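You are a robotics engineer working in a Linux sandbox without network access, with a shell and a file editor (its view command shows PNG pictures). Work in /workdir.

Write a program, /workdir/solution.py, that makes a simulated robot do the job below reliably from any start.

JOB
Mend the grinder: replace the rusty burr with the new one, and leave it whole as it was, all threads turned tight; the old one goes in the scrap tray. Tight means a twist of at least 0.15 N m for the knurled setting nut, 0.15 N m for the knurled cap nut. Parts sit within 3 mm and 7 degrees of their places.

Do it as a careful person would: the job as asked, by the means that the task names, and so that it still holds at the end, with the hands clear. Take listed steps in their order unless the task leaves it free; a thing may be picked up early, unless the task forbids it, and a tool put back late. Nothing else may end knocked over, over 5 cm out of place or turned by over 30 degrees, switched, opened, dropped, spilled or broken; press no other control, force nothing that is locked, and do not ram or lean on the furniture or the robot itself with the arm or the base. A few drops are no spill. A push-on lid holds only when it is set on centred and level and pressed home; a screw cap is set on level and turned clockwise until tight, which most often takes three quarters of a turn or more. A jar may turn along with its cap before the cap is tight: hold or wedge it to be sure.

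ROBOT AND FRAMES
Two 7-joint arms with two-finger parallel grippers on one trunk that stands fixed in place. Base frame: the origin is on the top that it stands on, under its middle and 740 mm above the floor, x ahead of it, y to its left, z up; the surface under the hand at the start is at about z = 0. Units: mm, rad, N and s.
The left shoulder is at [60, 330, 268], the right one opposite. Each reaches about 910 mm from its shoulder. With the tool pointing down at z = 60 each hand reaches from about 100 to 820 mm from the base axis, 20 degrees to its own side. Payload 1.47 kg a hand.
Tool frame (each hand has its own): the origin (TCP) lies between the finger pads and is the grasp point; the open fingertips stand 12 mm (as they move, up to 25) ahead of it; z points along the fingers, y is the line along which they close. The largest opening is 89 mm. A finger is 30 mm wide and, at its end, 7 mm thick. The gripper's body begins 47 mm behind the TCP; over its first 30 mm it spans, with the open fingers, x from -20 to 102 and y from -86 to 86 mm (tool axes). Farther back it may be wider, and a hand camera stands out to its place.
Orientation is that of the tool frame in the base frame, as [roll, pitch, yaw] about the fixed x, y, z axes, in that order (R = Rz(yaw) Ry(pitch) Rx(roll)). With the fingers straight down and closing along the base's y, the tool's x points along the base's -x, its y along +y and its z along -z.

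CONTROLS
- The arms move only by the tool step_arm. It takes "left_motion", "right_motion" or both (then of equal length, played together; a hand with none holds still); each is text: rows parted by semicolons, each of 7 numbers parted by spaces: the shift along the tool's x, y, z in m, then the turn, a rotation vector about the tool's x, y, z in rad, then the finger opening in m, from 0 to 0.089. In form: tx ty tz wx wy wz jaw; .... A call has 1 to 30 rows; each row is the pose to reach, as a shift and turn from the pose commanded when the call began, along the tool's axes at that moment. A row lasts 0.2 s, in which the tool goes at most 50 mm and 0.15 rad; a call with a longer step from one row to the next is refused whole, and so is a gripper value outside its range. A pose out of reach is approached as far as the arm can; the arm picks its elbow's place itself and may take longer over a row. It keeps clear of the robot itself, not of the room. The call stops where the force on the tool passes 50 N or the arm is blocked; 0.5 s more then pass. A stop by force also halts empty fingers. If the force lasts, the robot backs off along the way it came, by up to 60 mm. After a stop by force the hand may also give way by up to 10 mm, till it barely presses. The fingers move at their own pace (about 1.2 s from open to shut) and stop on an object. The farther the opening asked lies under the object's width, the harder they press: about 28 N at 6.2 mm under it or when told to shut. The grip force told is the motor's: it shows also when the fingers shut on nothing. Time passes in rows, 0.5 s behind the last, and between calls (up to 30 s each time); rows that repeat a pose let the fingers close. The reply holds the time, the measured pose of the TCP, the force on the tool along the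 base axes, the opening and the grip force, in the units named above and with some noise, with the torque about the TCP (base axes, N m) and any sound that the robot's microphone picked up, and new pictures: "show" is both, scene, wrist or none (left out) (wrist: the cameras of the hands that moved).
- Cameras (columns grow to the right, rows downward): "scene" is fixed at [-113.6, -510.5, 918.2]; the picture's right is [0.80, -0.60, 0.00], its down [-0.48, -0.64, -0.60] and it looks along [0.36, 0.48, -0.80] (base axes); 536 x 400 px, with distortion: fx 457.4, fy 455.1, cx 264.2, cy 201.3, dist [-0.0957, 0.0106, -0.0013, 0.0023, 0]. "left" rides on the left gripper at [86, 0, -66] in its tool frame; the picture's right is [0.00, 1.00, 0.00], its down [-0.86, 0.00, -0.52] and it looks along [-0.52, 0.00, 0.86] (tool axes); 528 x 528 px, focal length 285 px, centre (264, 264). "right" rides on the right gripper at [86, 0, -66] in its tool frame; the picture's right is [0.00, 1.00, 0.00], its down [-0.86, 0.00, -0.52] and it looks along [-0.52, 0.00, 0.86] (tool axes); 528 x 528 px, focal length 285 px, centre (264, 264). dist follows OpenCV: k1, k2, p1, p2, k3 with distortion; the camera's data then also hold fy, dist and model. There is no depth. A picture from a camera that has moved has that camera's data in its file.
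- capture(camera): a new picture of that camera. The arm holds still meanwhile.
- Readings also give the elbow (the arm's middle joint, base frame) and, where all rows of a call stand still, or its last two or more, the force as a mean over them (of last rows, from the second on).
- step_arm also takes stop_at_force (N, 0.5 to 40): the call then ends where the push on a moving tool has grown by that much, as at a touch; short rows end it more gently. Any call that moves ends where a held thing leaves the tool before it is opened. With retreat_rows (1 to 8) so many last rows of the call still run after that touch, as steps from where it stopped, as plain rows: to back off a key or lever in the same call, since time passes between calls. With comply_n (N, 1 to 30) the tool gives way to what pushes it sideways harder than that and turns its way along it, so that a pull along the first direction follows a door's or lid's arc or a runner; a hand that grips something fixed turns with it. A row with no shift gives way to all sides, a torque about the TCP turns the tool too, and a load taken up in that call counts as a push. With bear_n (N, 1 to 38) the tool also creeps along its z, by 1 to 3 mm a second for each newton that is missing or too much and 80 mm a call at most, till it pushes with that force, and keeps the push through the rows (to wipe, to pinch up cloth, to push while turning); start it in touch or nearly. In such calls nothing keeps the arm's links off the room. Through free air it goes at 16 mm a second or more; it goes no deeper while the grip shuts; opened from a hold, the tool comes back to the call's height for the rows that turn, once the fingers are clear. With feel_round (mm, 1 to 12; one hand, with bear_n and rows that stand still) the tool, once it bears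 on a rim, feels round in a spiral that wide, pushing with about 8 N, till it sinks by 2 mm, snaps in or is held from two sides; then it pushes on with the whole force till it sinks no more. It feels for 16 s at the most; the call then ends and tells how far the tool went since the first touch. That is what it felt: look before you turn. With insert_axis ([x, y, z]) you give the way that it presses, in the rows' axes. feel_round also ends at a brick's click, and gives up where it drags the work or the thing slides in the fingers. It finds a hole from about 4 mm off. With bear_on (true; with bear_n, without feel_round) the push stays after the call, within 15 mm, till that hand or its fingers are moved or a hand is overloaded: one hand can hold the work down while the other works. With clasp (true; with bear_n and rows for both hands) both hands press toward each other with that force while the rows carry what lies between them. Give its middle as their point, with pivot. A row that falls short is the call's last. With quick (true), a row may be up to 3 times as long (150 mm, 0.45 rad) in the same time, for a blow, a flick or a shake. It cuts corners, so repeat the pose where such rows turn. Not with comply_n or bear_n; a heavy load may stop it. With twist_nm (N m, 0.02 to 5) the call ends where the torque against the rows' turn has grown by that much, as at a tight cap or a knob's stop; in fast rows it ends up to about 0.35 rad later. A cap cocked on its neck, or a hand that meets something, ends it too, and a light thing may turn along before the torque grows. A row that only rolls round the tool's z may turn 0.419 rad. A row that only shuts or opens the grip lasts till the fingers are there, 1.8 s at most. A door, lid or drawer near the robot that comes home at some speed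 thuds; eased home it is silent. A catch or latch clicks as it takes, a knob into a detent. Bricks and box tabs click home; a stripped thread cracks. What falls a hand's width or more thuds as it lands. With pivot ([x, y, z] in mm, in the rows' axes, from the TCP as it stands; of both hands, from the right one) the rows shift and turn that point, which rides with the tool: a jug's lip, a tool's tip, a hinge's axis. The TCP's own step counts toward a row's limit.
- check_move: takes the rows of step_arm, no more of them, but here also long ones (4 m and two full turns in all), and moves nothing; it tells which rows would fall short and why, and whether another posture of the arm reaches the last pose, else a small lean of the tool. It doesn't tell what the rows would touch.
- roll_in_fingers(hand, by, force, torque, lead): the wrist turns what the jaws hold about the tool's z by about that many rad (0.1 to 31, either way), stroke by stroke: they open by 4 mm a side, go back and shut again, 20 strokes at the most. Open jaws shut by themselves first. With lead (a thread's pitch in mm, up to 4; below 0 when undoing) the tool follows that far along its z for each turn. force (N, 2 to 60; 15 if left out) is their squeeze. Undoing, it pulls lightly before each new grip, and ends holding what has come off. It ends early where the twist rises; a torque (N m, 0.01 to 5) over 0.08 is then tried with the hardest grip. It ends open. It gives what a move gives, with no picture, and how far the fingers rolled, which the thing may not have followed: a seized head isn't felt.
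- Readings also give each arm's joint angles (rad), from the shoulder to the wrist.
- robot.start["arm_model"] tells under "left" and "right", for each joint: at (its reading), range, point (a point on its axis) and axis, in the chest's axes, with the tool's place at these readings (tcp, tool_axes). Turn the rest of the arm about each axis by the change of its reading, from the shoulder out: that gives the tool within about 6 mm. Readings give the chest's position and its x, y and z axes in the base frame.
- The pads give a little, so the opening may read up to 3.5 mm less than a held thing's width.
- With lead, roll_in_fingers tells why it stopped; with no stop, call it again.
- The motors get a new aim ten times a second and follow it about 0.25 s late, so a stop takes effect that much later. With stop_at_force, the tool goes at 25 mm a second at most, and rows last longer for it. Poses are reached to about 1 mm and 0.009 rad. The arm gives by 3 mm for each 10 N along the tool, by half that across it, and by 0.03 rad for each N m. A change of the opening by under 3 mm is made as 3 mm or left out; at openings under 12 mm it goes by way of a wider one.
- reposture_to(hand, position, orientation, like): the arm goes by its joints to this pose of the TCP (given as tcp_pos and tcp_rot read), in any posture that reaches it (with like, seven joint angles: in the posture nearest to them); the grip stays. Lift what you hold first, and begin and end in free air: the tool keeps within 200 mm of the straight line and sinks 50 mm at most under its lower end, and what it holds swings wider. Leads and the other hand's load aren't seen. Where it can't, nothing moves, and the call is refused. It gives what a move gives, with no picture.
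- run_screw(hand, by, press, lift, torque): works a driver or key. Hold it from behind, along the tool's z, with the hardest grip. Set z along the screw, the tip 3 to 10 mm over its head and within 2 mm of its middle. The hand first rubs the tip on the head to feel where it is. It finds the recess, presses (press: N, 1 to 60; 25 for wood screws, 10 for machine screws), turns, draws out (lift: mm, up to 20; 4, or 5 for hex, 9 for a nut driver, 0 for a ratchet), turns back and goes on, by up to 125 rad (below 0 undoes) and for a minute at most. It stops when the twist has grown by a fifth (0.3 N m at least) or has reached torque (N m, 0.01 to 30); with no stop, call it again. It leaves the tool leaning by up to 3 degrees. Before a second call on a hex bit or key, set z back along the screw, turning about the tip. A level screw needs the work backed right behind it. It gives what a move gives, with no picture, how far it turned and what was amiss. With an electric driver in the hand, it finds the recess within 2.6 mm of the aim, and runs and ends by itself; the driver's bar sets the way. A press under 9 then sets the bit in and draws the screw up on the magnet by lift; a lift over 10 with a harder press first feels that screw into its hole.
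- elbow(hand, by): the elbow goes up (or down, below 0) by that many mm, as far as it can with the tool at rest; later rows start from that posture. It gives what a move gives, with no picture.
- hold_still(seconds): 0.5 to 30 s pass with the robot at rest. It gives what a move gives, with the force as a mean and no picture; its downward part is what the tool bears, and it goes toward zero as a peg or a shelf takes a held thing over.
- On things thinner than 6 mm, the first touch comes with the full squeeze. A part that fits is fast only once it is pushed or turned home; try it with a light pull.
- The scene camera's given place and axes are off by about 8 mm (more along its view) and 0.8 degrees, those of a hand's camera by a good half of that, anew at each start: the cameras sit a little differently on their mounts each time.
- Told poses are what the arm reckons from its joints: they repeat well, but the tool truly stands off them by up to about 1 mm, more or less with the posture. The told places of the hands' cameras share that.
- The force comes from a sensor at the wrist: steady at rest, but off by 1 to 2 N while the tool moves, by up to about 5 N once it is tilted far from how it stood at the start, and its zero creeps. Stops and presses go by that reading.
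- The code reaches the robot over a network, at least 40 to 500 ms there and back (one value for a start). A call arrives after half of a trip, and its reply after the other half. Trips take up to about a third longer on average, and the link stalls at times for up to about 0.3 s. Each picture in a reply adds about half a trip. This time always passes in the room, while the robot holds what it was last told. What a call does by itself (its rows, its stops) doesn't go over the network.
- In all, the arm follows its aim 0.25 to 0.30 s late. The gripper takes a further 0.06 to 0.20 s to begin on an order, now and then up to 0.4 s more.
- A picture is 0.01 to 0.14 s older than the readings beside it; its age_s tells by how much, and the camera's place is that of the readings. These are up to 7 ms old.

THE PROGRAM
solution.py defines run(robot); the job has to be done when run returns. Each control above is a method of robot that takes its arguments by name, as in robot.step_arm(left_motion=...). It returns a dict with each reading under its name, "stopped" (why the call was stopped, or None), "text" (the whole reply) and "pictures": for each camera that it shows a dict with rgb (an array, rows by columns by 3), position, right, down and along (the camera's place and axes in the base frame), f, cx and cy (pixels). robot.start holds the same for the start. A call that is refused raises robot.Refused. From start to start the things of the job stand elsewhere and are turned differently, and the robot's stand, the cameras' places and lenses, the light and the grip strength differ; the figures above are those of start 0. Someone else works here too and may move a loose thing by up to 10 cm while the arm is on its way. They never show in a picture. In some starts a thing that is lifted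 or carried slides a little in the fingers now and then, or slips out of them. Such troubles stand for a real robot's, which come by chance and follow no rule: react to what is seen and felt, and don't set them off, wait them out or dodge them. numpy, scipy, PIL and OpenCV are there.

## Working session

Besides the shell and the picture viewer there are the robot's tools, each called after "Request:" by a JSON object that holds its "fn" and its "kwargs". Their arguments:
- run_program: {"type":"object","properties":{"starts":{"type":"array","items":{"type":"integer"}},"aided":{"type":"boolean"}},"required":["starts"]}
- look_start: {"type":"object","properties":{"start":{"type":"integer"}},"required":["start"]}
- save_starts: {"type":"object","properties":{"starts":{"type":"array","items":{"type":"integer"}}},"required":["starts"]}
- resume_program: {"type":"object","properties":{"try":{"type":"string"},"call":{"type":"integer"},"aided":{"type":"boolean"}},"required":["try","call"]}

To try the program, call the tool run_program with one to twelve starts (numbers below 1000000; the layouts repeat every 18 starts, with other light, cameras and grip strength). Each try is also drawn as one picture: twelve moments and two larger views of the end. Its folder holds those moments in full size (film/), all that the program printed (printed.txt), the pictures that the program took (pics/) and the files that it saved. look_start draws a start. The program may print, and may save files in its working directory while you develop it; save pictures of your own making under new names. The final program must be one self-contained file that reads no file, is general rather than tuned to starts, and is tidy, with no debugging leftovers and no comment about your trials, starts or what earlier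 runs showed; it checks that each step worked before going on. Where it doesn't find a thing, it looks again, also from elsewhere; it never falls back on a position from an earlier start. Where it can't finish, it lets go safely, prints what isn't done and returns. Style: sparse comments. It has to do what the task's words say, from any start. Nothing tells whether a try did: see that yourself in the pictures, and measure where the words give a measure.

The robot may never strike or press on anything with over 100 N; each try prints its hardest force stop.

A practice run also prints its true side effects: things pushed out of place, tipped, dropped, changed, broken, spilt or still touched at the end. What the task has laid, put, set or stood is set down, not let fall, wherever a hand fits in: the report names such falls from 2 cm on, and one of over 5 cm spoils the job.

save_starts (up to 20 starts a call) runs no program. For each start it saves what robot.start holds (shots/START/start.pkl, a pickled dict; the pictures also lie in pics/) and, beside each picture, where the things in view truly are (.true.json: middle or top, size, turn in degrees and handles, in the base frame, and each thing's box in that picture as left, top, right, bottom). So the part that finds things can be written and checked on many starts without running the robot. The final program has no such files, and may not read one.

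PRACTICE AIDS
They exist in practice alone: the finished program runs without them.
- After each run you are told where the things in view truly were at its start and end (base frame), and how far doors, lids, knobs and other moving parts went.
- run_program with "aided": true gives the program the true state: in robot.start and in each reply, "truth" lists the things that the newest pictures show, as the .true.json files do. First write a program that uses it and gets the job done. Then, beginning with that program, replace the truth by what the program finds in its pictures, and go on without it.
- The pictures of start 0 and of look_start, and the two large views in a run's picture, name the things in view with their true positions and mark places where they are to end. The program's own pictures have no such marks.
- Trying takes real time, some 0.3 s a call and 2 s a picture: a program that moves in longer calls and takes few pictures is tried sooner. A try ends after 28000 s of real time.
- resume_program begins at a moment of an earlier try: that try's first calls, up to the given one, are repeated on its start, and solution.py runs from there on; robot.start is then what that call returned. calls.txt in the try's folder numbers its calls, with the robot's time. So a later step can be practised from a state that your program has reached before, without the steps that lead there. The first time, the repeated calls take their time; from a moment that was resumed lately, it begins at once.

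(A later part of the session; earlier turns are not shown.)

```bash
cd /workdir && cp -r src dev/src_031 && dev/build.sh && cat src/a_geo.py src/b_parts.py src/c_view.py
```

```text
1904 solution.py
import math
from collections import namedtuple
from contextlib import suppress
from dataclasses import dataclass, replace
from functools import cached_property
from itertools import product

import cv2
import numpy as np
from scipy.optimize import least_squares
from scipy.spatial.transform import Rotation

PI = math.pi
UP = np.array([0.0, 0.0, 1.0])


def wrap(angle, period=2 * PI):
    return (angle + period / 2) % period - period / 2


def turn(vector):
    return Rotation.from_rotvec(vector).as_matrix()


def rot_z(angle):
    return turn([0, 0, angle])


def rot_y(angle):
    return turn([0, angle, 0])


def at(xy, z):
    return np.array([xy[0], xy[1], z], float)


def flat_distance(a, b):
    return math.hypot(a[0] - b[0], a[1] - b[1])


class Pose(namedtuple("Pose", "p R")):
    """A frame: its origin p (mm) and its axes R."""

    def __matmul__(self, other):
        return Pose(self.p + self.R @ other.p, self.R @ other.R)

    def inverse(self):
        return Pose(-self.R.T @ self.p, self.R.T)

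    def place(self, points):
        return np.asarray(points, float) @ self.R.T + self.p

    def local(self, points):
        return (np.asarray(points, float) - self.p) @ self.R

    def nudged(self, by):
        return Pose(self.p + by[:3], turn(by[3:]) @ self.R)

    @property
    def yaw(self):
        return math.atan2(self.R[1, 0], self.R[0, 0])

    @property
    def tilt(self):
        return math.acos(np.clip(self.R[2, 2], -1, 1))


def upright(p, yaw=0.0):
    return Pose(np.array(p, float), rot_z(yaw))


def facing(heading, lean=0.0):
    """Tool axes with the fingers down and the camera toward the heading; a lean lowers the camera's side."""
    return rot_z(heading) @ rot_y(lean) @ np.diag([1.0, -1.0, -1.0])


ORIGIN = upright([0, 0, 0])


# ---------------------------------------------------------------- shapes

class Lathe:
    """A solid of revolution: a closed (radius, height) outline, outside going up."""

    def __init__(self, outline):
        self.outline = np.array(outline, float)
        mask = np.zeros((int(self.outline[:, 1].max() * 4) + 8, int(self.outline[:, 0].max() * 4) + 8), np.uint8)
        cv2.fillPoly(mask, [np.round(self.outline * 4 + [0, 3]).astype(np.int32)], 1)
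        self.mask = cv2.erode(mask, np.ones((5, 5), np.uint8)) > 0

    def contains(self, q):
        row = np.clip(q[..., 2] * 4 + 3.5, 0, self.mask.shape[0] - 1).astype(int)
        col = np.minimum(np.hypot(q[..., 0], q[..., 1]) * 4 + 0.5, self.mask.shape[1] - 1).astype(int)
        return self.mask[row, col]

    def cloud(self, spacing):
        for a, b in zip(self.outline, np.roll(self.outline, -1, 0)):
            for r, z in np.linspace(a, b, int(np.linalg.norm(b - a) / spacing) + 1, endpoint=False):
                t = np.linspace(0, 2 * PI, int(2 * PI * r / spacing) + 1, endpoint=False)
                yield np.c_[r * np.cos(t), r * np.sin(t), z + 0 * t]

    def edges(self, eye, spacing):
        reach, bearing = math.hypot(eye[0], eye[1]) + 1e-6, math.atan2(eye[1], eye[0])
        sides = np.roll(self.outline, -1, 0) - self.outline
        normals = sides[:, ::-1] * [1, -1] / np.linalg.norm(sides, axis=1)[:, None]
        for i, (r, z) in enumerate(self.outline):
            if r > 0:
                a = np.linspace(0, 2 * PI, max(16, int(2 * PI * r / spacing)), endpoint=False)
                before, after = (n[0] * (reach * np.cos(a - bearing) - r) + n[1] * (eye[2] - z) > 0
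                                 for n in (normals[i - 1], normals[i]))
                a = a[(before | after) if normals[i - 1] @ normals[i] < 0.6 else (before != after)]
                yield np.c_[r * np.cos(a), r * np.sin(a), z + 0 * a], np.c_[-np.sin(a), np.cos(a), 0 * a]
            if normals[i, 0] > 0.05:
                c = (r - normals[i, 1] * (eye[2] - z) / normals[i, 0]) / reach
                n = max(1, round(np.linalg.norm(sides[i]) / spacing))
                line = self.outline[i] + np.outer((np.arange(n) + 0.5) / n, sides[i])
                for a in (bearing + math.acos(c), bearing - math.acos(c)) if abs(c) < 1 else ():
                    spoke = np.array([[math.cos(a), math.sin(a), 0], UP])
                    yield line @ spoke, np.tile(sides[i] @ spoke / np.linalg.norm(sides[i]), (n, 1))


class Block:
    def __init__(self, low, high):
        self.low, self.high = np.array(low, float), np.array(high, float)

    def contains(self, points):
        return np.all((points > self.low + 0.5) & (points < self.high - 0.5), axis=-1)

    def cloud(self, spacing):
        axes = [np.linspace(a, b, int((b - a) / spacing) + 2) for a, b in zip(self.low, self.high)]
        grid = np.stack(np.meshgrid(*axes), -1).reshape(-1, 3)
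        yield grid[((grid == self.low) | (grid == self.high)).any(axis=1)]

    def corners(self):
        return np.array([[x, y, z] for x in (self.low[0], self.high[0])
                         for y in (self.low[1], self.high[1]) for z in (self.low[2], self.high[2])])

    def edges(self, eye, spacing):
        for k in range(3):
            n = int((self.high[k] - self.low[k]) / spacing / 1.5)
            line = np.outer((np.arange(n) + 0.5) / max(n, 1), np.eye(3)[k] * (self.high - self.low))
            for corner in self.corners():
                fronts = np.where(corner == self.low, eye < corner, eye > corner)
                if corner[k] == self.low[k] and np.delete(fronts, k).any():
                    yield corner + line, np.tile(np.eye(3)[k], (n, 1))


class Placed:
    def __init__(self, solid, pose):
        self.solid, self.pose = solid, pose

    def contains(self, points):
        return self.solid.contains(self.pose.local(points))

    def cloud(self, spacing):
        return map(self.pose.place, self.solid.cloud(spacing))

    def edges(self, eye, spacing):
        for points, tangents in self.solid.edges(self.pose.local(eye), spacing):
            yield self.pose.place(points), tangents @ self.pose.R.T


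def cloud(solids, spacing=4.0):
    """Points on the surfaces of the solids."""
    return np.vstack([points for solid in solids for points in solid.cloud(spacing)])


def visible_edges(solids, eye, spacing=2.0, hidden_by=()):
    """Points and tangents of the edges and outlines that an eye sees, in the solids' frame."""
    found = [e for solid in solids for e in solid.edges(eye, spacing)]
    points, tangents = (np.vstack(x) for x in zip(*found))
    rays = eye - points
    rays /= np.linalg.norm(rays, axis=1)[:, None]
    steps = np.r_[0, np.arange(1, 16, 1.0), np.arange(16, 130, 2.0)]
    probes = points[:, None] + rays[:, None] * steps[:, None]
    clear = ~np.any([s.contains(probes).any(axis=1) for s in (*solids, *hidden_by)], axis=0)
    return points[clear], tangents[clear]


def square(half, z0, z1):
    return Block([-half, -half, z0], [half, half, z1])


def tube(inner, outer, z0, z1):
    return Lathe([(inner, z0), (outer, z0), (outer, z1), (inner, z1)])


def fingertip(opening):
    """How far the fingertips stand ahead of the TCP."""
    return math.sqrt(55 ** 2 - (opening / 2 - 8.9) ** 2) - 29.5


def finger_blocks(opening):
    """The fingers and their links in the tool frame, padded outward."""
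    tip, gap = fingertip(opening), opening / 2
    blocks = []
    for inner, outer, half, z0, z1 in ((gap - 0.3, gap + 8.5, 16, tip - 20, tip + 1),
                                       (gap - 0.3, gap + 13, 16, tip - 45, tip - 12),
                                       (gap - 0.3, gap + 25, 19, tip - 62, tip - 36),
                                       (min(gap, 12), gap + 48, 19, -50, tip - 52)):
        blocks += [Block([-half, inner, z0], [half, outer, z1]), Block([-half, -outer, z0], [half, -inner, z1])]
    return blocks
# ---------------------------------------------------------------- the grinder and its parts

@dataclass(eq=False)
class Shape:
    core: list                  # solids round the z axis
    extras: tuple = ()
    period: float = 0.0         # the turn after which it looks the same; 0 if it is round
    rests: tuple = ()           # the turns by which it can lie fallen over
    waists: tuple = ()          # the places, with their widths, where it can be taken then
    girth: float = 45.0         # and with which opening

    @property
    def solids(self):
        return [*self.core, *self.extras]


BOX = Shape([tube(21.7, 28.6, 80, 93.5),
             Lathe([(0, 80), (5.1, 80), (5.1, 155.7), (4.2, 156.5), (4.2, 179.6), (2.9, 181), (0, 181)])],
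            (square(59.7, 0, 9), square(55.7, 72, 80)), PI / 2)
BOX_WALLS = [square(51, 0, 80)]
BOX_TOP, SHAFT_TOP, CLEAR_HEIGHT = 80.0, 181.0, 206.0
TRAY_FLOOR, MAT_TOP = 4.0, 6.0
TRAY = [Block([-65, -55, 0], [65, 55, TRAY_FLOOR])] + [Block(low, high) for s in (-63, 63) for low, high in (
    ([s - 2, -55, 0], [s + 2, 55, 26]), ([-65, s * 53 / 63 - 2, 0], [65, s * 53 / 63 + 2, 26]))]
MAT = [square(55, 0, MAT_TOP)]

SIDE, OVER = (0, PI / 2, 0), (0, PI, 0)
BURR = Shape([Lathe([(5.5, 0), (18.1, 0), (10.9, 20), (10.8, 34), (6.5, 34), (5.5, 32.5)])],
             rests=((0, 1.8, 0), OVER), waists=[((0, 0, 35.5), 21.5), ((0, 0, 0), 36)], girth=52)
SLEEVE = Shape([tube(6.4, 9.5, 0, 16)], rests=(SIDE,), waists=[((0, 0, 8), 19)], girth=38)
HOPPER = Shape([Lathe([(30, 0), (34, 0), (34, 13.5), (50, 50), (46.6, 50), (30, 13.5)]), tube(6.4, 11.8, 50, 67)],
               (Block([-48.7, -5, 50], [48.7, 5, 54.6]),), PI, ((0, 1.26, 0), (0, 2.75, 0), OVER),
               [((0, 0, 2), 68), ((0, 0, 65), 24)], 89)
SETTING_NUT = Shape([tube(5.8, 16, 0, 11)], rests=(SIDE,), waists=[((0, 0, 5.5), 32)], girth=50)
KNOB = Lathe([(0, 4), (5.5, 4), (12.3, 23.5), (10.7, 31.6), (6.6, 35), (0, 35)])
CRANK = Shape([tube(4.8, 11, 0, 12)], (Block([10, -6, 0.5], [77, 6, 4.2]), Placed(KNOB, upright([72, 0, 0]))),
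              2 * PI, ((1.28, 0, 0), (-1.28, 0, 0), (0, -2.85, 0), (0, 1.24, 0)), [((72, 0, 25), 24)])
CAP_NUT = Shape([Lathe([(4.8, 0), (13.1, 0), (13.1, 13), (11.5, 16), (8, 18.7), (3.5, 19.7), (0, 20), (0, 13), (4.8, 13)])],
                rests=(SIDE, OVER), waists=[((0, 0, 7), 26)])


STEEL, BRASS, RUST, BLACK = (-0.1, -0.15, -0.2), (0.15, 1.15, -0.55), (0.73, 1.2, -1.25), (0.0, 0.0, -1.15)


@dataclass(eq=False)
class Part:
    name: str
    shape: Shape
    tint: tuple
    seat: float             # height of its foot in the whole grinder
    radius: float
    width: float            # between the fingers
    tip: float              # height of the fingertips over its foot
    lean: float = 0.0       # of the tool, so that the shaft passes the palm
    pitch: float = 0.0
    drag: float = 0.0       # the turn by which the nut above takes it along
    yaw: float = 0.0        # as it stands on the grinder
    home_yaw: float = None  # as it stood there at first
    pose: Pose = None       # where it was last seen loose
    lost: bool = False
    misses: int = 0         # how often it has failed to go on the shaft
    finds: tuple = ()       # the places where a search has found it

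    def __post_init__(self):
        self.solids = self.shape.solids
        self.points = cloud(self.solids)
        self.middle = cloud(self.shape.core)[:, 2].max() / 2 * UP
        self.thread = 6 * self.pitch

    @property
    def seated(self):
        return upright(self.seat * UP, self.yaw)

    def upended(self, pose):
        return pose @ Pose(2 * self.middle, turn(OVER))

    def unlike(self, tints):
        """How far tints lie from the part's own; up to 2 they are much the same."""
        return np.linalg.norm((tints - self.tint) / (0.17, 0.35, 0.5), axis=-1)


def grinder_parts():
    return [Part("rusty burr", BURR, RUST, 80, 18, 21.5, 22, lean=0.44),
            Part("spacer sleeve", SLEEVE, BRASS, 114, 9.5, 19, 2.5),
            Part("hopper", HOPPER, BRASS, 80, 50, 24, 52),
            Part("setting nut", SETTING_NUT, STEEL, 147, 16, 32, 1.8, pitch=1.5),
            Part("crank", CRANK, BLACK, 158, 11, 22, 2.0, drag=0.13),
            Part("cap nut", CAP_NUT, BRASS, 170, 13, 26, 2.0, pitch=1.25)]


def stack(parts):
    """The round solids of the grinder with these parts on it."""
    return BOX.core + [Placed(solid, part.seated) for part in parts for solid in part.shape.core]


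def assembly(parts):
    return BOX.solids + [Placed(solid, part.seated) for part in parts for solid in part.solids]
# ---------------------------------------------------------------- pictures

class View:
    """A hand camera's picture, with the poses of the camera and the tool."""

    def __init__(self, picture, tool, mount, opening):
        self.rgb = np.asarray(picture["rgb"], np.float32)
        self.f, self.centre = picture["f"], np.array([picture["cx"], picture["cy"]]) - 0.5
        self.tool, self.opening = tool, opening
        tone = np.sqrt(self.rgb / max(np.percentile(self.rgb[:300].mean(axis=2), 70), 20.0) + 0.01)
        self.tone = cv2.GaussianBlur(tone, (0, 0), 0.8)
        self.fields = {}
        self.frame = np.zeros(self.rgb.shape[:2], np.uint8)
        self.frame[3:470, 3:-3] = 1
        self.set_mount(mount)

    def set_mount(self, mount):
        self.camera = self.tool @ mount
        self.open = self.frame.copy()
        for block in finger_blocks(self.opening):
            self.open &= 1 - self.silhouette(self.tool.place(block.corners()))

    def project(self, points, camera=None):
        q = (camera or self.camera).local(points)
        return q[..., :2] / np.maximum(q[..., 2:], 1.0) * self.f + self.centre

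    def on_level(self, pixels, z):
        pixels = np.asarray(pixels, float)
        rays = np.concatenate([(pixels - self.centre) / self.f, np.ones_like(pixels[..., :1])], -1) @ self.camera.R.T
        return self.camera.p + rays * (z - self.camera.p[2]) / np.minimum(rays[..., 2:], -1e-3)

    def sample(self, image, pixels):
        h, w = image.shape[:2]
        return image[np.clip(pixels[..., 1] + 0.5, 0, h - 1).astype(int), np.clip(pixels[..., 0] + 0.5, 0, w - 1).astype(int)]

    def shows(self, points):
        return self.sample(self.open, self.project(points)) > 0

    def cover(self, points, place):
        """Leave out the pixels in which these points stand before a place."""
        reach = np.linalg.norm(points - self.camera.p, axis=1)
        near = reach < np.linalg.norm(place - self.camera.p) - 10
        for pixel, far in zip(self.project(points[near]).round().astype(int), reach[near]):
            cv2.circle(self.open, pixel, int(3 * self.f / far) + 1, 0, -1)

    def silhouette(self, points):
        hull = cv2.convexHull(np.round(self.project(points)).astype(np.int32))
        return cv2.fillConvexPoly(np.zeros_like(self.frame), hull, 1)

    def novelty(self, points):
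        """The share of the pixels over these points whose hue is not found round them."""
        shape = self.silhouette(points)
        near, far = (cv2.dilate(shape, np.ones((n, n), np.uint8)) for n in (7, 11))
        inside, around = (self.hues[mask & self.open > 0] / (0.1, 0.12, 0.3)
                          for mask in (cv2.erode(shape, np.ones((3, 3), np.uint8)), far - near))
        if not len(inside) or not len(around):
            return 0.0
        gaps = np.linalg.norm(inside[::1 + len(inside) // 300, None] - around[::1 + len(around) // 300], axis=2)
        return (np.percentile(gaps, 5, axis=1) > 1).mean()

    @cached_property
    def hues(self):
        """Warmth, yellowness and brightness of each pixel."""
        r, g, b = np.log(cv2.blur(self.rgb, (3, 3)) + 4).transpose(2, 0, 1)
        return np.stack([r - g, g - b, g], axis=-1)

    @cached_property
    def tints(self):
        """The hues, taken against that of the table's wood."""
        woody = (abs(self.hues[..., :2] - (0.22, 0.3)) < (0.14, 0.2)).all(axis=-1) & (self.open > 0)
        return self.hues - np.median(self.hues[woody], axis=0)

    def coloured(self, colour):
        """A mask of the red, blue or wood coloured pixels."""
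        warm, yellow, bright = (self.tints if colour == "wood" else self.hues).transpose(2, 0, 1)
        if colour == "red":
            return ((warm > 0.75) & ((yellow < 0.5 * warm) | (warm > 1.4))).astype(np.uint8)
        if colour == "blue":
            return (warm + yellow < -0.5).astype(np.uint8)
        other = (abs(warm - 0.03) > 0.11) | (abs(yellow - 0.06) > 0.2) | (bright < -0.9) | (warm + yellow < -0.17)
        return 1 - cv2.morphologyEx(other.astype(np.uint8), cv2.MORPH_CLOSE, np.ones((5, 5), np.uint8))

    def field(self, blur):
        """Edge direction at each pixel as a doubled angle; near unit length on a clear edge."""
        if blur not in self.fields:
            smooth = cv2.GaussianBlur(self.tone, (0, 0), blur)
            gx, gy = (cv2.Sobel(smooth, cv2.CV_32F, *d) / 8 for d in ((1, 0), (0, 1)))
            xx, yy, xy = (gx * gx).sum(2), (gy * gy).sum(2), (gx * gy).sum(2)
            floor = (0.035 / math.hypot(blur, 1.2)) ** 2
            self.fields[blur] = ((xx - yy + 2j * xy) / (xx + yy + floor)).astype(np.complex64)
        return self.fields[blur]

    def edges(self, solids, pose, spacing=2.0, hidden_by=()):
        """The visible edge points in the solids' frame, their pixels and their normals in the picture."""
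        points, tangents = visible_edges(solids, pose.local(self.camera.p), spacing, hidden_by)
        pixels = self.project(pose.place(points))
        along = self.project(pose.place(points + 0.2 * tangents)) - pixels
        normals = along[:, ::-1] * [1, -1] / (np.linalg.norm(along, axis=1)[:, None] + 1e-9)
        return points, pixels, normals

    def agreement(self, pixels, normals, blur=0.5, grain=0.0):
        """How well the picture's edges run as the given ones do, from about 0 to 1; grain marks it down where all run alike."""
        wanted = (normals[:, 0] - 1j * normals[:, 1]) ** 2
        seen = self.sample(self.open, pixels)
        field = self.sample(self.field(blur), pixels) * seen
        total = (field * wanted).real.sum(-1) - grain * abs(field.sum(-1))
        return total / np.maximum(seen.sum(-1), 0.6 * len(normals) + 1e-9)

    def score(self, solids, pose, hidden_by=()):
        return float(self.agreement(*self.edges(solids, pose, 1.5, hidden_by)[1:]))

    def scan(self, solids, pose, shifts, blur=0.5, spacing=2.5, hidden_by=(), grain=0.0):
        """The score of the solids at each of many shifts from a pose."""
        points, _, normals = self.edges(solids, pose, spacing, hidden_by)
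        placed = pose.place(points)
        return np.concatenate([self.agreement(self.project(placed + part[:, None]), normals, blur, grain)
                               for part in np.array_split(shifts, 1 + len(shifts) // 1500)])

    def match(self, solids, pose, reach, hidden_by=()):
        """For each edge point, the nearest strong edge across it in the picture."""
        points, pixels, normals = self.edges(solids, pose, 1.5, hidden_by)
        steps = np.arange(-reach - 1.5, reach + 1.6, 0.5)
        line = (pixels[:, None] + normals[:, None] * steps[:, None]).astype(np.float32)
        if not len(line):
            return points, pixels, normals, np.zeros(0)
        tones = cv2.remap(self.tone, line[..., 0], line[..., 1], cv2.INTER_CUBIC) ** 2
        slope = np.linalg.norm(tones[:, 2:] - tones[:, :-2], axis=2)
        a, b, c = slope[:, :-2], slope[:, 1:-1], slope[:, 2:]
        steps = steps[2:-2]
        merit = np.where((b >= a) & (b > c), np.sqrt(b) * np.exp(-0.5 * (steps / reach) ** 2), 0)
        rows, best = np.arange(len(b)), merit.argmax(axis=1)
        a, b, c = a[rows, best], b[rows, best], c[rows, best]
        offset = steps[best] + 0.25 * (a - c) / np.minimum(a - 2 * b + c, -1e-9)
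        good = (merit[rows, best] > 0) & self.sample(self.open, line).all(axis=1)
        pixels = pixels + normals * np.clip(offset, -reach, reach)[:, None]
        return points[good], pixels[good], normals[good], (b / np.hypot(b, 0.04))[good] ** 2


def misfit(view, matches, pose, camera=None, tolerance=0.6):
    points, pixels, normals, weights = matches
    r = ((view.project(pose.place(points), camera) - pixels) * normals).sum(axis=1)
    return weights * np.sign(r) * np.sqrt(np.log1p((r / tolerance) ** 2)) * tolerance / 0.6


def refine(views, solids, pose, freedom, frame=ORIGIN, hidden_by=()):
    """Fit a pose to the pictures; freedom tells how far it may shift and turn along the frame's axes."""
    start, freedom, x = frame.inverse() @ pose, np.array(freedom, float), np.zeros(6)
    for reach in (3.0, 2.0, 1.5):
        matches = [v.match(solids, pose, reach, hidden_by) for v in views]

        def residuals(x):
            trial = frame @ start.nudged(x * freedom)
            return np.concatenate([x] + [misfit(v, m, trial) for v, m in zip(views, matches)])

        x = least_squares(residuals, x, method="lm", max_nfev=80).x
        pose = frame @ start.nudged(x * freedom)
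    return pose


def disc_of_shifts(radius, step):
    g = np.arange(-int(radius / step), int(radius / step) + 1) * float(step)
    shifts = np.array([[x, y, 0] for x in g for y in g])
    return shifts[np.linalg.norm(shifts, axis=1) <= radius]
```

```bash
cd /workdir && cat src/d_find.py src/e_hand.py src/z_debug.py
```

```text
SEEN = 0.4                  # the score from which a shape counts as seen
GLIMPSED = 0.3              # and the same before the camera's mount is known


def search(view, shape, around, radius, hidden_by=(), keep=4):
    """The best fit of an upright shape near a point, as (score, pose)."""
    scale = np.linalg.norm(around - view.camera.p) / view.f
    tile = min(radius, 60 * scale)
    shifts, peaks = disc_of_shifts(tile, 1.5 * scale), []
    for offset in disc_of_shifts(radius + 0.7 * tile, 1.4 * tile) if radius > tile else [np.zeros(3)]:
        if view.sample(view.frame, view.project(around + offset + 20 * UP)):
            scores = view.scan(shape.core, upright(around + offset), shifts, 1.0, hidden_by=hidden_by)
            peaks.append((scores.max(), around + offset + shifts[scores.argmax()]))
    peaks.sort(key=lambda peak: -peak[0])
    fits = [fit_upright(view, shape, p, hidden_by) for value, p in peaks[:keep] if value > 0.6 * peaks[0][0]]
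    return max(fits, key=lambda fit: fit[0], default=(0.0, upright(around)))


def fit_upright(view, shape, p, hidden_by=()):
    solids, pose = shape.solids, upright(p)
    if shape.period:
        shifts = disc_of_shifts(3, 1)
        pose = max((upright(p, yaw) for yaw in np.arange(0, shape.period, 0.05)),
                   key=lambda trial: view.scan(shape.extras, trial, shifts, 1.0, 3.0, hidden_by).max())
        pose = upright(p + shifts[view.scan(solids, pose, shifts, 1.0, hidden_by=hidden_by).argmax()], pose.yaw)
    pose = refine([view], solids, pose, [3, 3, 0.3, 0, 0, 0.05 * bool(shape.period)], hidden_by=hidden_by)
    return view.score(solids, pose, hidden_by), pose


def calibrate(views, solids, pose, mount):
    """Fit the camera's mount and the grinder's pose together, from views round the grinder; None if they disagree."""
    poses = []
    for view in views:
        rough = pose
        for radius, step, depth, blur in ((50, 1.5, 14, 1.0), (5, 1.0, 4, 0.5)):
            shifts = np.vstack([disc_of_shifts(radius, step) + z * UP for z in np.linspace(-depth, depth, 5)])
            rough = Pose(rough.p + shifts[view.scan(solids, rough, shifts, blur, 2.5 * step, BOX_WALLS).argmax()], rough.R)
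        poses.append(refine([view], solids, rough, [5, 5, 5, 0.01, 0.01, 0.03], hidden_by=BOX_WALLS))
    bars = [max(0.85 * view.score(solids, p, BOX_WALLS), SEEN) for view, p in zip(views, poses)]
    x, freedom = np.zeros(12), np.array([5, 5, 5, 0.012, 0.012, 0.012, 10, 10, 0.3, 0, 0, 0.1])

    def unpack(x):
        return mount.nudged((x * freedom)[:6]), pose.nudged((x * freedom)[6:])

    def residuals(x, matches, tolerance):
        on_tool, grinder = unpack(x)
        return np.concatenate([x] + [misfit(v, m, grinder, v.tool @ on_tool, tolerance) for v, m in zip(views, matches)])

    for reach, tolerance in ((2.0, 20.0), (2.5, 0.6), (2.0, 0.6), (1.5, 0.6)):
        matches = [v.match(solids, p, reach, BOX_WALLS) for v, p in zip(views, poses)]
        x = least_squares(residuals, x, method="lm", args=(matches, tolerance)).x
        poses = [unpack(x)[1]] * len(views)
        for view in views:
            view.set_mount(unpack(x)[0])
    return unpack(x) if all(view.score(solids, poses[0], BOX_WALLS) > bar for view, bar in zip(views, bars)) else None


def find_patch(view, colour, z, size):
    """The pose of a plain coloured rectangle of about this size, if the view shows it whole."""
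    mask = cv2.morphologyEx(view.coloured(colour) & view.open, cv2.MORPH_OPEN, np.ones((7, 7), np.uint8))
    for outline in cv2.findContours(mask, cv2.RETR_EXTERNAL, cv2.CHAIN_APPROX_NONE)[0]:
        points = view.on_level(outline[:, 0], z)[:, :2].astype(np.float32)
        middle, sides, angle = cv2.minAreaRect(points)
        if np.allclose(sorted(sides), size, atol=20) and cv2.contourArea(points) > 0.7 * sides[0] * sides[1]:
            return upright(at(middle, 0), math.radians(angle + 90 * (sides[1] > sides[0])))
    return None


def outline_of(part):
    """The solids by which a part is known however it is turned about its own axis."""
    return part.solids if part.shape is CRANK else part.shape.core


def middle_of(part, pose):
    """The point on the ground under the middle of a part's round body."""
    return at(pose.place(part.middle), pose.place(part.points)[:, 2].min())


def rest_poses(part):
    """The ways in which a part can rest on the origin, in one list for each side that may be down."""
    for rest in ((0, 0, 0), *part.shape.rests):
        pose = Pose(np.zeros(3), turn(rest))
        pose = Pose(-middle_of(part, pose), pose.R)
        is_round = abs(pose.R[2, 2]) > 0.999 and part.shape is not CRANK
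        yield [upright(np.zeros(3), yaw) @ pose for yaw in np.arange(0, 2 * PI, 7 if is_round else 3.6 / np.ptp(part.points))]


def guesses(views, part, places, close=False):
    """The best fits, as (score, pose), of a part that rests in any way on any of these places."""
    rise, tile, grain = (3.0, 2000, 0.0) if close else (0.5, 100, 0.5)
    solids, spacing, found = outline_of(part), max(3.0, np.ptp(part.points) / 18), []
    tiles = np.unique(views[0].project(places) // tile, axis=0, return_inverse=True)[1].ravel()
    for group in (places[tiles == k] for k in np.unique(tiles)):
        middle = group.mean(axis=0)
        blur = max(1.0, round(1.2 * views[0].f / np.linalg.norm(middle - views[0].camera.p) * 2) / 2)
        for poses in rest_poses(part):
            scores = np.array([sum(view.scan(solids, upright(middle) @ pose, group - middle, blur, spacing, grain=grain)
                                   for view in views) for pose in poses])
            k, i = np.unravel_index(scores.argmax(), scores.shape)
            found.append((scores[k, i], upright(group[i]) @ poses[k]))
    found.sort(key=lambda fit: -fit[0])
    return sorted((settle(views, part, pose, rise) for _, pose in found[:6 if spacing > 3 else 10]), key=lambda fit: -fit[0])


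def settle(views, part, pose, rise):
    """Refine the pose of a part that rests anyhow; gives (score, pose)."""
    solids, middle = outline_of(part), part.points.mean(axis=0)
    centred = [Placed(solid, upright(-middle)) for solid in solids]
    pose = pose @ upright(middle)
    for _ in range(2):
        pose = refine(views, centred, pose, [3, 3, rise, 0.03 * rise, 0.03 * rise, 0.15])
    return np.mean([view.score(centred, pose) for view in views]), pose @ upright(-middle)


def echo(views, part, pose):
    """How well a part fits half its size away from a pose, as it does where the fit rests on some long edge."""
    angles = np.linspace(0, 2 * PI, 100)
    ring = np.ptp(part.points) / 2 * np.c_[np.cos(angles), np.sin(angles), 0 * angles]
    return np.mean([view.scan(outline_of(part), pose, ring, spacing=1.5) for view in views], axis=0).max()


class Table:
    """A map of the table top that tells where bare wood has been seen."""

    CELL = 5.0
    CORNER = np.array([-100.0, -800.0])

    def __init__(self):
        x, y = np.meshgrid(np.arange(180), np.arange(320), indexing="ij")
        self.points = np.stack([x, y, 0 * x], -1) * self.CELL + at(self.CORNER, 0)
        self.bare = np.zeros(x.shape, bool)

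    def cells(self, points):
        index = np.clip(np.round((points[..., :2] - self.CORNER) / self.CELL), 0, np.array(self.bare.shape) - 1).astype(int)
        return index[..., 0], index[..., 1]

    def add(self, view):
        self.bare |= view.sample(view.coloured("wood") & view.open, view.project(self.points)) > 0

    def disc(self, middle, radius):
        return np.linalg.norm(self.points[..., :2] - middle[:2], axis=-1) < radius

    def crowding(self, ground, known):
        """A measure of how much points run into, or come near, the known things and whatever is not ground."""
        depth = cv2.distanceTransform((~ground).astype(np.uint8), cv2.DIST_L2, 5) * self.CELL
        foreign = np.where(depth > self.CELL, 20 + 3 * depth, 0).clip(0, 270).astype(np.float32)
        wall = np.flatnonzero(ground.sum(axis=1) > 8).max()
        foreign[wall:] = 1000
        heights = foreign.copy()
        for points in known:
            np.maximum.at(heights, self.cells(points), points[:, 2])
        near, wide = (cv2.dilate(heights, cv2.getStructuringElement(cv2.MORPH_ELLIPSE, (n, n))) for n in (3, 11))

        def measure(points):
            cells, z = self.cells(points), np.maximum(points[:, 2], MAT_TOP)
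            if (foreign[cells] - z).max() > 50:
                return math.inf
            into, by, around = (np.clip(h - z, 0, 15) for h in (heights[cells], near[cells], wide[cells] * 1.15 - 1))
            return 20 * into.max() + 20 * math.sqrt(into.sum()) + 6 * math.sqrt(by.sum()) + 2 * math.sqrt(around.sum())
        return measure
# ---------------------------------------------------------------- hands

class Setback(Exception):
    """A step did not work and may be tried again."""


class OutOfReach(Setback):
    pass


class Missing(Setback):
    pass


WRIST = np.array([0, 0, -247.0])
POST = (0.0, 0.0)           # a camera's stand between the arms
OFF_WALL = 465.0            # farther ahead the hand has no room to turn
ELBOW_OUT = [1.2, -1.2, -1.0, 2.1, -1.0, 1.9, 0.0]
ELBOW_UP = [1.1, -0.35, 0.0, 2.2, 0.0, 1.3, 0.0]
BODY = [Block([-20, -60, -80], [20, 60, -47]), Block([-42, -54, -280], [42, 54, -80]),
        Block([20, -18, -110], [102, 18, -47]), Block([-64, -22, -130], [-42, 22, -80])]
BODY_POINTS = cloud(BODY, 12)


def camera_pose(picture):
    axes = np.c_[picture["right"], picture["down"], picture["along"]]
    return Pose(np.array(picture["position"], float), Rotation.from_matrix(axes).as_matrix())


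def turn_between(a, b):
    return Rotation.from_matrix(a.T @ b).as_rotvec()


def heading_of(axes):
    return math.atan2(axes[1, 0], axes[0, 0])


def lean_of(axes):
    return -math.asin(axes[2, 0])


def grip_pose(part, foot, axes):
    """The tool's pose for a standing part; leaning fingers take a low one with their lower corners."""
    slope = -axes[2, 0]
    slide = math.copysign(10, slope) if part.tip < 10 and abs(slope) > 0.2 else 0.0
    height = max(part.tip, 1.5 + 15 * abs(slope) - slide * slope)
    return Pose(foot + height * UP - axes @ [slide, 0, fingertip(part.width)], axes)


def side_grips(part):
    """The tool's poses for taking a fallen part by its sides or its ends, but for those that it or the ground bars."""
    pose, shape = part.pose, part.shape
    points, axis = pose.place(cloud(outline_of(part), 3.0)), pose.R[:, 2]
    ground = max(points[:, 2].min(), 0)
    ways = list(product(shape.waists, np.arange(0, 2 * PI, PI / 6 if abs(axis[2]) > 0.98 else PI)))
    if abs(axis[2]) < 0.4:
        ways += product([(part.middle, 2 * part.middle[2] + 2 * part.radius * abs(axis[2]))], (-PI / 2, PI / 2))
    slide = 13 * (np.ptp(points[:, 2]) < 14)    # only the lower corners of the fingertips reach a part so low
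    for ((waist, width), twist), lean in product(ways, np.arange(-1.0, 0.9, 0.1)):
        R, waist = facing(math.atan2(axis[1], axis[0]) + twist, lean), pose.place(waist)
        depth = min(7, (waist[2] - ground - 1.5 - (15 - slide) * abs(math.sin(lean))) / math.cos(lean))
        grip = Pose(waist + R @ [-math.copysign(slide, lean), 0, depth - fingertip(width)], R)
        stages = [(width + 3, 0)] + [(shape.girth, rise) for rise in (0, 15, 30)]
        droops = shape is CRANK and abs(R[:, 1] @ pose.R[:, 0]) < 0.7
        if depth > 2.5 and not droops and grip.place(BODY_POINTS)[:, 2].min() > ground + 10 and not any(
                block.contains(grip.local(points - rise * UP)).any()
                for opening, rise in stages for block in BODY + finger_blocks(opening)):
            yield grip


def tipping(part, grip):
    """The least tilt at which a grip can set a fallen part down, with a fall counted as more; and the lean for it."""
    hold, leans = grip.inverse() @ part.pose, np.arange(-1.0, 0.46, 0.05)
    ups = -np.c_[np.sin(leans), 0 * leans, np.cos(leans)]
    cosines = np.clip(ups @ hold.R[:, 2], -1, 1)
    fall = (ups @ hold.place(part.points).T).min(axis=1) + 15 * abs(ups[:, 0]) - fingertip(part.width) * ups[:, 2]
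    tilts = np.arccos(abs(cosines) if part.shape is SLEEVE else cosines) + 0.04 * np.maximum(fall - 8, 0)
    return max(tilts.min(), 0.2), leans[tilts.argmin()]


class Hand:
    STROKE = 2.8            # the wrist rolls this far to either side

    def __init__(self, robot, name):
        self.robot, self.name = robot, name
        self.side = 1 if name == "left" else -1
        self.shoulder = np.add(robot.start["arm_model"][name]["point"][0], robot.start["chest position"])
        self.other_shoulder = self.shoulder * [1, -1, 1]
        self.read(robot.start)
        self.pose, self.jaw = self.measured, 89.0
        self.told_mount = self.mount = self.measured.inverse() @ camera_pose(robot.start["pictures"][name])
        self.calibrated = False
        self.part = self.hold = self.gripped = None
        self.tare, self.blocked, self.shortfalls = np.zeros(3), [], 0

    def read(self, reply):
        def own(key):
            return np.array(reply[f"{self.name}_{key}"], float)

        self.measured = Pose(own("tcp_pos"), Rotation.from_euler("xyz", own("tcp_rot")).as_matrix())
        self.force = own("mean force" if f"{self.name}_mean force" in reply else "ft_force")
        self.torque, self.opening, self.joints = own("torque"), float(own("opening")), own("joint angles")
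        self.roll, self.wound = self.side * self.joints[6], abs(self.joints[2]) > 1.1

    def look(self):
        return View(self.robot.capture(camera=self.name)["pictures"][self.name], self.measured, self.mount, self.opening)

    def bearing(self, p):
        return np.arctan2(p[..., 1] - self.shoulder[1], p[..., 0] - self.shoulder[0])

    def span(self, wrist):
        return np.linalg.norm(wrist - self.shoulder, axis=-1)

    def strain(self, wrist):
        """How far a place for the wrist lies outside the range in which this arm works well."""
        span = self.span(wrist)
        return max(0, 2 * (300 - span), 5 * (span - 640)) + 5 * max(0, 170 - flat_distance(wrist, self.other_shoulder))

    def points(self, opening):
        """Points on the hand and on what it holds, in the tool frame."""
        held = [self.hold.place(self.part.points[::3])] if self.part else []
        return np.vstack([BODY_POINTS, cloud(finger_blocks(opening), 9), *held])

    def motion(self, rows):
        text = ";".join(" ".join(f"{x:.5f}" for x in (*shift / 1000, *spin, jaw / 1000)) for shift, spin, jaw in rows)
        return {f"{self.name}_motion": text}

    def rows(self, poses):
        """Rows for a run of poses, whose turns may add up to more than half a circle."""
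        rows, last = [], np.zeros(3)
        for pose in poses:
            spin = turn_between(self.pose.R, pose.R)
            last = min(spin, spin * (1 - 2 * PI / (np.linalg.norm(spin) + 1e-9)), key=lambda v: np.linalg.norm(v - last))
            rows.append((self.pose.local(pose.p), last, self.jaw))
< truncated lines 295-317 >
... ("left the tool" in stopped or self.opening < self.gripped - 7):
            part, self.part = self.part, None
            part.pose, part.lost = upright(at(self.held.p, 0)), True
            raise Setback(f"the {part.name} has left the {self.name} hand")
        if "as much as was asked" in stopped or "by the amount asked" in stopped:
            return True
        if stopped or short:
            self.shortfalls += 1
            raise Setback(f"the {self.name} arm {stopped}") if stopped else OutOfReach(f"the {self.name} arm fell short")
        if np.linalg.norm(shift) > 30:
            self.shortfalls = 0
        return False

    def follow(self, poses, rest=0, **options):
        poses = poses + poses[-1:] * rest
        for first in range(0, len(poses), 20):
            if self.send(self.rows(poses[first:first + 20]), **options):
                return True
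        return False

    def line(self, start, goal, swing=0.0, step=45.0):
        """Poses along a straight line, on which the tool swings about the vertical by so much."""
        rest = turn_between(start.R, rot_z(-swing) @ goal.R)
        n = math.ceil(max(np.linalg.norm(goal.p - start.p) / step, (abs(swing) + np.linalg.norm(rest)) / 0.135, 1))
        return [Pose(start.p + t * (goal.p - start.p), rot_z(t * swing) @ start.R @ turn(t * rest))
                for t in np.arange(1, n + 1) / n]

    def move(self, goal, step=45.0, rest=0, **options):
        return self.follow(self.line(self.pose, goal, step=step), rest, **options)

    def shift(self, by, **options):
        return self.move(Pose(self.pose.p + by, self.pose.R), **options)

    def set_jaw(self, opening):
        self.send([(np.zeros(3), np.zeros(3), opening)] * 3)

    def spin(self, angle, rise=0.0, rate=0.41, about=np.zeros(3), rest=0, **options):
        """Roll the downward tool anticlockwise about a point in its frame."""
        calls = 1 + int(abs(angle) / rate / 26)
        n = 1 + int(abs(angle) / rate / calls)
        shares = np.minimum(np.arange(1, n + rest + 1) / n, 1) / calls
        rows = [(about - rot_z(-t * angle) @ about - t * rise * UP, -t * angle * UP, self.jaw) for t in shares]
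        return any(self.send(rows, **options) for _ in range(calls))

    def regrip(self, p, roll):
        """Let go, roll the wrist back about this point and grip again."""
        part, self.part = self.part, None
        shift, angle, jaw = self.pose.local(p), roll - self.roll, part.width + 9
        n = math.ceil(abs(angle) / 0.41)
        rows = [(shift * UP, np.zeros(3), 0.0), (shift * UP, np.zeros(3), jaw), (shift, np.zeros(3), jaw)]
        self.send(rows + [(shift, -angle * UP * k / n, jaw) for k in [*range(1, n + 1), n, n, n]])
        self.tare = self.force
        self.shut_on(part)

    def shut_on(self, part, anyhow=False):
        jaw = self.jaw
        self.set_jaw(0.0)
        if not (self.opening > 6 if anyhow else part.width - 4 < self.opening < part.width + 2):
            self.set_jaw(jaw)
            raise Setback(f"the fingers did not close on the {part.name}")
        self.part, self.gripped = part, self.opening

    def let_go(self, room=18.0):
        part, self.part = self.part, None
        part.pose = self.held
        self.set_jaw(min(89.0, self.gripped + room))

    def release(self):
        self.let_go()
        self.move(self.high(self.pose), step=20)

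    def lowest(self, pose):
        return pose.place(self.points(18.0))[:, 2].min()

    def high(self, pose):
        return Pose(pose.p + max(0, CLEAR_HEIGHT - self.lowest(pose)) * UP, pose.R)

    def swing_to(self, goal):
        """The turn about the vertical that brings the tool to a pose without unwinding the wrist past its end."""
        start, end = self.bearing(self.pose.p), self.bearing(goal.p)
        return wrap(goal.yaw - end) + wrap(end - start) - self.roll - wrap(self.pose.yaw - start - self.roll)

    def route(self, goal):
        """Poses that lead over all that stands on the table, round the own shoulder, off the wall and under the shelf."""
        ends = [self.high(self.pose), self.high(goal)]
        first, last = (Pose(np.minimum(pose.p, [OFF_WALL, math.inf, math.inf]), pose.R) for pose in ends)
        path = self.line(first, last, self.swing_to(goal), step=10.0)
        nearest = min(220, flat_distance(self.pose.p, self.shoulder), flat_distance(goal.p, self.shoulder))
        corners = [ends[0]] + [first] * bool(ends[0].p[0] > OFF_WALL)
        for pose in path[(len(path) - 1) % 4::4]:
            out = at(pose.p - self.shoulder, 0)
            p = pose.p + out * max(0, nearest / np.linalg.norm(out) - 1)
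            corners.append(Pose(at(p, min(p[2], 300 + 3 * max(0, 330 - p[0]))), pose.R))
        return corners + [ends[1]] * bool(ends[1].p[0] > OFF_WALL) + [goal]

    def can_reach(self, goal):
        corners = self.route(goal)
        corners = corners[:-2:1 + len(corners) // 20] + corners[-2:]
        return "fall short" not in self.robot.check_move(**self.motion(self.rows(corners)))["text"]

    def travel(self, goal):
        if flat_distance(goal.p, self.pose.p) > 25 or abs(self.swing_to(goal)) > 0.4:
            if abs(self.swing_to(goal)) > 1.2 and self.pose.R[2, 2] < -0.9995 and self.pose.p[0] < OFF_WALL:
                self.move(self.high(self.pose))
                with suppress(OutOfReach):
                    self.spin(self.swing_to(goal))
            corners = [self.pose] + self.route(goal)[:-1]
            self.follow([pose for a, b in zip(corners, corners[1:]) for pose in self.line(a, b)], rest=1)
        elif self.lowest(goal) > CLEAR_HEIGHT - 1:
            self.move(goal, rest=1)
        if self.lowest(goal) < CLEAR_HEIGHT - 1:
            self.lower(goal, 8)

    def lower(self, goal, force, slack=0.0):
        """Go down to a pose by feel; tells if the hand has touched something within the slack."""
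        touched = self.move(goal, step=5, rest=1, stop_at_force=force)
        if touched and self.measured.p[2] > goal.p[2] + slack:
            self.blocked.append(goal)
            raise Setback(f"the {self.name} hand met something on its way down")
        return touched

    def shy_away(self):
        """Tilt the wrist away from a shoulder that is close by."""
        for shoulder in (self.shoulder, self.other_shoulder):
            away = at(self.pose.place(WRIST) - shoulder, 0)
            if np.linalg.norm(away) < 250:
                tilt = turn(0.15 * np.cross(UP, away) / np.linalg.norm(away))
                self.move(Pose(self.pose.p, tilt @ self.pose.R), stop_at_force=6)

    def change_posture(self, control, **arguments):
        with suppress(self.robot.Refused):
            reply = control(hand=self.name, **arguments)
            self.read(reply)
            self.pose = self.measured
            if reply["stopped"]:
                raise Setback(f"the {self.name} arm {reply['stopped']}")

    def take_posture(self, goal, joints):
        angles = Rotation.from_matrix(goal.R).as_euler("xyz")
        self.change_posture(self.robot.reposture_to, position=goal.p.tolist(), orientation=angles.tolist(), like=joints)

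    def work_free(self):
        """Go by the joints to a pose that lies away from their limits and from the trunk."""
        p, self.shortfalls = np.maximum(self.pose.p, [150, -math.inf, 300]), 0
        self.take_posture(Pose(p, facing(self.bearing(p))), np.clip(self.joints, -2.2, 2.2).tolist())

    def raise_elbow(self):
        """A shoulder that has wound itself round is unwound where the upper arm stands straight, which moves little."""
        self.change_posture(self.robot.elbow, by=300)
        if self.wound:
            ahead = Pose(at(self.shoulder, 300), facing(-self.side * ELBOW_UP[0]))
            self.travel(ahead @ upright([478, 0, 0]))
            self.change_posture(self.robot.elbow, by=300)
            self.take_posture(ahead @ upright([380, 0, 0]), ELBOW_UP)

    def stand_by(self):
        """Go to the side with the elbow out, which turns the shoulder's housing out of the other hand's way."""
        self.raise_elbow()
        self.travel(Pose(np.array([290.0, self.side * 480.0, 400.0]), facing(0.0)))
        if not self.wound:
            self.take_posture(self.pose, ELBOW_OUT)

    def pose_for(self, foot, heading):
        """The tool's pose that stands the held part on a point, upright to within what the camera can tell."""
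        R = facing(heading, self.part.lean)
        axis = R @ self.hold.R[:, 2]
        normal = np.cross(axis, UP)
        R = turn(normal / (np.linalg.norm(normal) + 1e-9) * max(0, math.acos(np.clip(axis[2], -1, 1)) - 0.03)) @ R
        return Pose(foot - R @ self.hold.p, R)

    def heading_for(self, yaw):
        """The heading at which the held part has this yaw."""
        return yaw - (self.pose_for(np.zeros(3), 0.0) @ self.hold).yaw

    @property
    def held(self):
        return self.measured @ self.hold

# ---- development hooks
import pickle as _pk, traceback as _tb, functools as _ft
np.set_printoptions(suppress=True, precision=1, linewidth=250)
_LOG = open("log.txt", "w"); _S = dict(n=0, t=0.0, calls=0, truth={}, depth=0, step='')
_NAMES = {"hopper": "brass hopper", "crank": "grinder crank", "setting nut": "knurled setting nut", "cap nut": "knurled cap nut"}
def _log(*a):
    _LOG.write("%4d %6.1f " % (_S['calls'], _S['t']) + " ".join(str(x) for x in a) + "\n"); _LOG.flush()
_print = print
def print(*a):
    _log("!!", *a); _print("c%d t%.0f" % (_S['calls'], _S['t']), _S['step'], *a)
def _P(P): return "%s y%.1f t%.1f" % (P.p, math.degrees(P.yaw), math.degrees(P.tilt))
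def _T(name):
    t = _S['truth'].get(_NAMES.get(name, name))
    return "TRUE[%s y%s t%s z%s]" % (t['centre'][:2], t['yaw'], t['tilt'], t['foot_top_z']) if t else ""
class _Robot:
    def __init__(s, r): s.r = r; s.start = r.start; s.Refused = r.Refused
    def __getattr__(s, k):
        def call(**kw):
            _S['calls'] += 1
            r = getattr(s.r, k)(**kw); _S['t'] = r.get('clock', _S['t']); _S['reply'] = r
            if k == 'capture': _S['truth'] = {t['name']: t for t in r.get('truth') or []}
            if k == 'check_move' and 'fall short' in r['text']: _log('check', r['text'][:130])
            if k in ('elbow', 'reposture_to'): _log(k, kw['hand'], r[kw['hand'] + '_joint angles'], r['stopped'] or '')
            if k == 'step_arm':
                h = 'left' if 'left_motion' in kw else 'right'; rows = kw[h + '_motion'].split(';'); l = np.array(rows[-1].split(), float)
                st = (r['stopped'] or '').replace('the force on the tool changed by as much as was asked', 'touch').replace("; the commanded pose now lies on the row's line, as far along as the tool got", '')
                _log("   mv", h[0], len(rows), l[:3] * 1000, "%.2f" % l[5], "->", r[h + '_tcp_pos'], "q[%s]" % " ".join("%.2f" % q for q in r[h + '_joint angles']), "F", np.array(r.get(h + '_mean force', r[h + '_ft_force'])), "Tz", r[h + '_torque'][2], "o", r[h + '_opening'], st[:250],
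                     *([x for x in r['text'].split('\n') if 'ound' in x or 'heard' in x or 'microphone' in x][:1]))
            return r
        return call
_look = Hand.look
def _look2(self):
    v = _look(self); _S['n'] += 1; name = "%03d_%s" % (_S['n'], self.name[0]); p = _S['reply']['pictures'][self.name]
    _pk.dump({'pic': {k: x for k, x in p.items() if k != 'rgb'}, 'truth': _S['truth'], 'tool': tuple(v.tool), 'mount': tuple(self.mount), 'open': self.opening, 'step': _S['step'],
              'part': self.part and self.part.name, 'hold': self.hold and tuple(self.hold), 'grinder': _S['job'].grinder and tuple(_S['job'].grinder), 'fitted': [(q.name, q.yaw) for q in _S['job'].fitted],
              'loose': [(q.name, tuple(q.pose)) for q in _S['job'].loose(None)], 'bare': np.packbits(_S['job'].table.bare), 'tray': _S['job'].tray and tuple(_S['job'].tray), 'mat': _S['job'].mat and tuple(_S['job'].mat)}, open(name + '.pkl', 'wb'))
    cv2.imwrite(name + '.png', p['rgb'][..., ::-1]); _log("look", name, v.tool.p); return v
Hand.look = _look2
def _trace(owner, name, after=None):
    f = getattr(owner, name) if owner else globals()[name]
    @_ft.wraps(f)
    def g(*a, **k):
        if not after:
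            label = name + " " + " ".join(x.name for x in a if isinstance(x, Part)); _log("==", label)
            if name in ('take_off', 'put_on', 'line_up', 'tighten'): _S['step'] = label
        r = f(*a, **k)
        if after: _log(name, after(r, *a))
        return r
    setattr(owner, name, g) if owner else globals().__setitem__(name, g)
for _n in "move_aside take_off put_on pick_up stand_on lift_off unscrew slip_on screw_on scrap back_off push topple stand_up locate inspect verify plan_search leave line_up tighten".split(): _trace(Repair, _n)
_trace(None, 'search', lambda r, v, sh, ar, rad, *a: "r%d %.2f %s" % (rad, r[0], _P(r[1])))
_trace(None, 'guesses', lambda r, v, p, pl, *a: "n%d " % len(pl) + " | ".join("%.2f %s t%.0f" % (x[0], middle_of(p, x[1])[:2].round(), math.degrees(x[1].tilt)) for x in r[:3]) + " " + _T(p.name))
_trace(Repair, 'weigh', lambda r, s, v, p, f: " | ".join("%.2f %s t%.0f" % (x[0], middle_of(p, x[1]).round(), math.degrees(x[1].tilt)) for x in r[:3]))
_trace(Repair, 'inspect', lambda r, s, p, pl: "%s %s %s mid %s %s" % (p.name, r, _P(p.pose), middle_of(p, p.pose), _T(p.name)))
_trace(Repair, 'calibrate', lambda r, s, h: "%s mount %s %s grinder %s %s" % (h.name, h.mount.p - h.told_mount.p, np.degrees(turn_between(h.told_mount.R, h.mount.R)), _P(s.grinder), _T('hand grinder')))
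_trace(Repair, 'check_grinder', lambda r, s, v, *a: "%s %s" % (_P(s.grinder), _T('hand grinder')))
_trace(Repair, 'on_grinder', lambda r, s, v, p: "%s %s %s" % (p.name, r, _T(p.name)))
_trace(Repair, 'note_yaw', lambda r, s, v, p: "%s %.1f %s" % (p.name, math.degrees(wrap(p.yaw + s.grinder.yaw)), _T(p.name)))
_trace(Repair, 'spot', lambda r, s, v, p, *a: "%s %s %s %s" % (p.name, r, _P(p.pose), _T(p.name)))
_trace(Repair, 'roomiest', lambda r, s, h, o, *a: '%s n%d %s tw %.1f lean %.1f' % (h.name, len(o), r.p, wrap(r.yaw - h.bearing(r.p)), lean_of(r.R)))
_trace(Repair, 'check_hold', lambda r, s, h, v: "%s %s hold %s %.2f world %s %s" % (h.part.name, r, h.hold.p, v.score(h.part.solids, v.tool @ h.hold), _P(v.tool @ h.hold), _T(h.part.name)))
_trace(Repair, 'parking', lambda r, s, h, *a: "%s %s tw %.1f crowd %.0f" % (h.part.name, r.p, wrap(r.yaw - h.bearing(r.p)), s.crowding(h.part)(r.place(h.points(40)))))
_trace(Repair, 'best_grip', lambda r, s, h, p, f, *a: "%s %s tw %.1f lean %.2f crowd %.0f" % (h.name, p.name, wrap(heading_of(r) - h.bearing(f.p)), lean_of(r), s.crowding(p)(grip_pose(p, f.p, r).place(h.points(p.width + 12)))))
_init = Repair.__init__
def _init2(self, robot): _S['job'] = self; _init(self, robot)
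Repair.__init__ = _init2
_run = run
def run(robot):
    try: _run(_Robot(robot))
    except Exception:
        _log(_tb.format_exc()); _print(_tb.format_exc()[-500:])
    _print("end t%.0f calls %d" % (_S['t'], _S['calls']))
```

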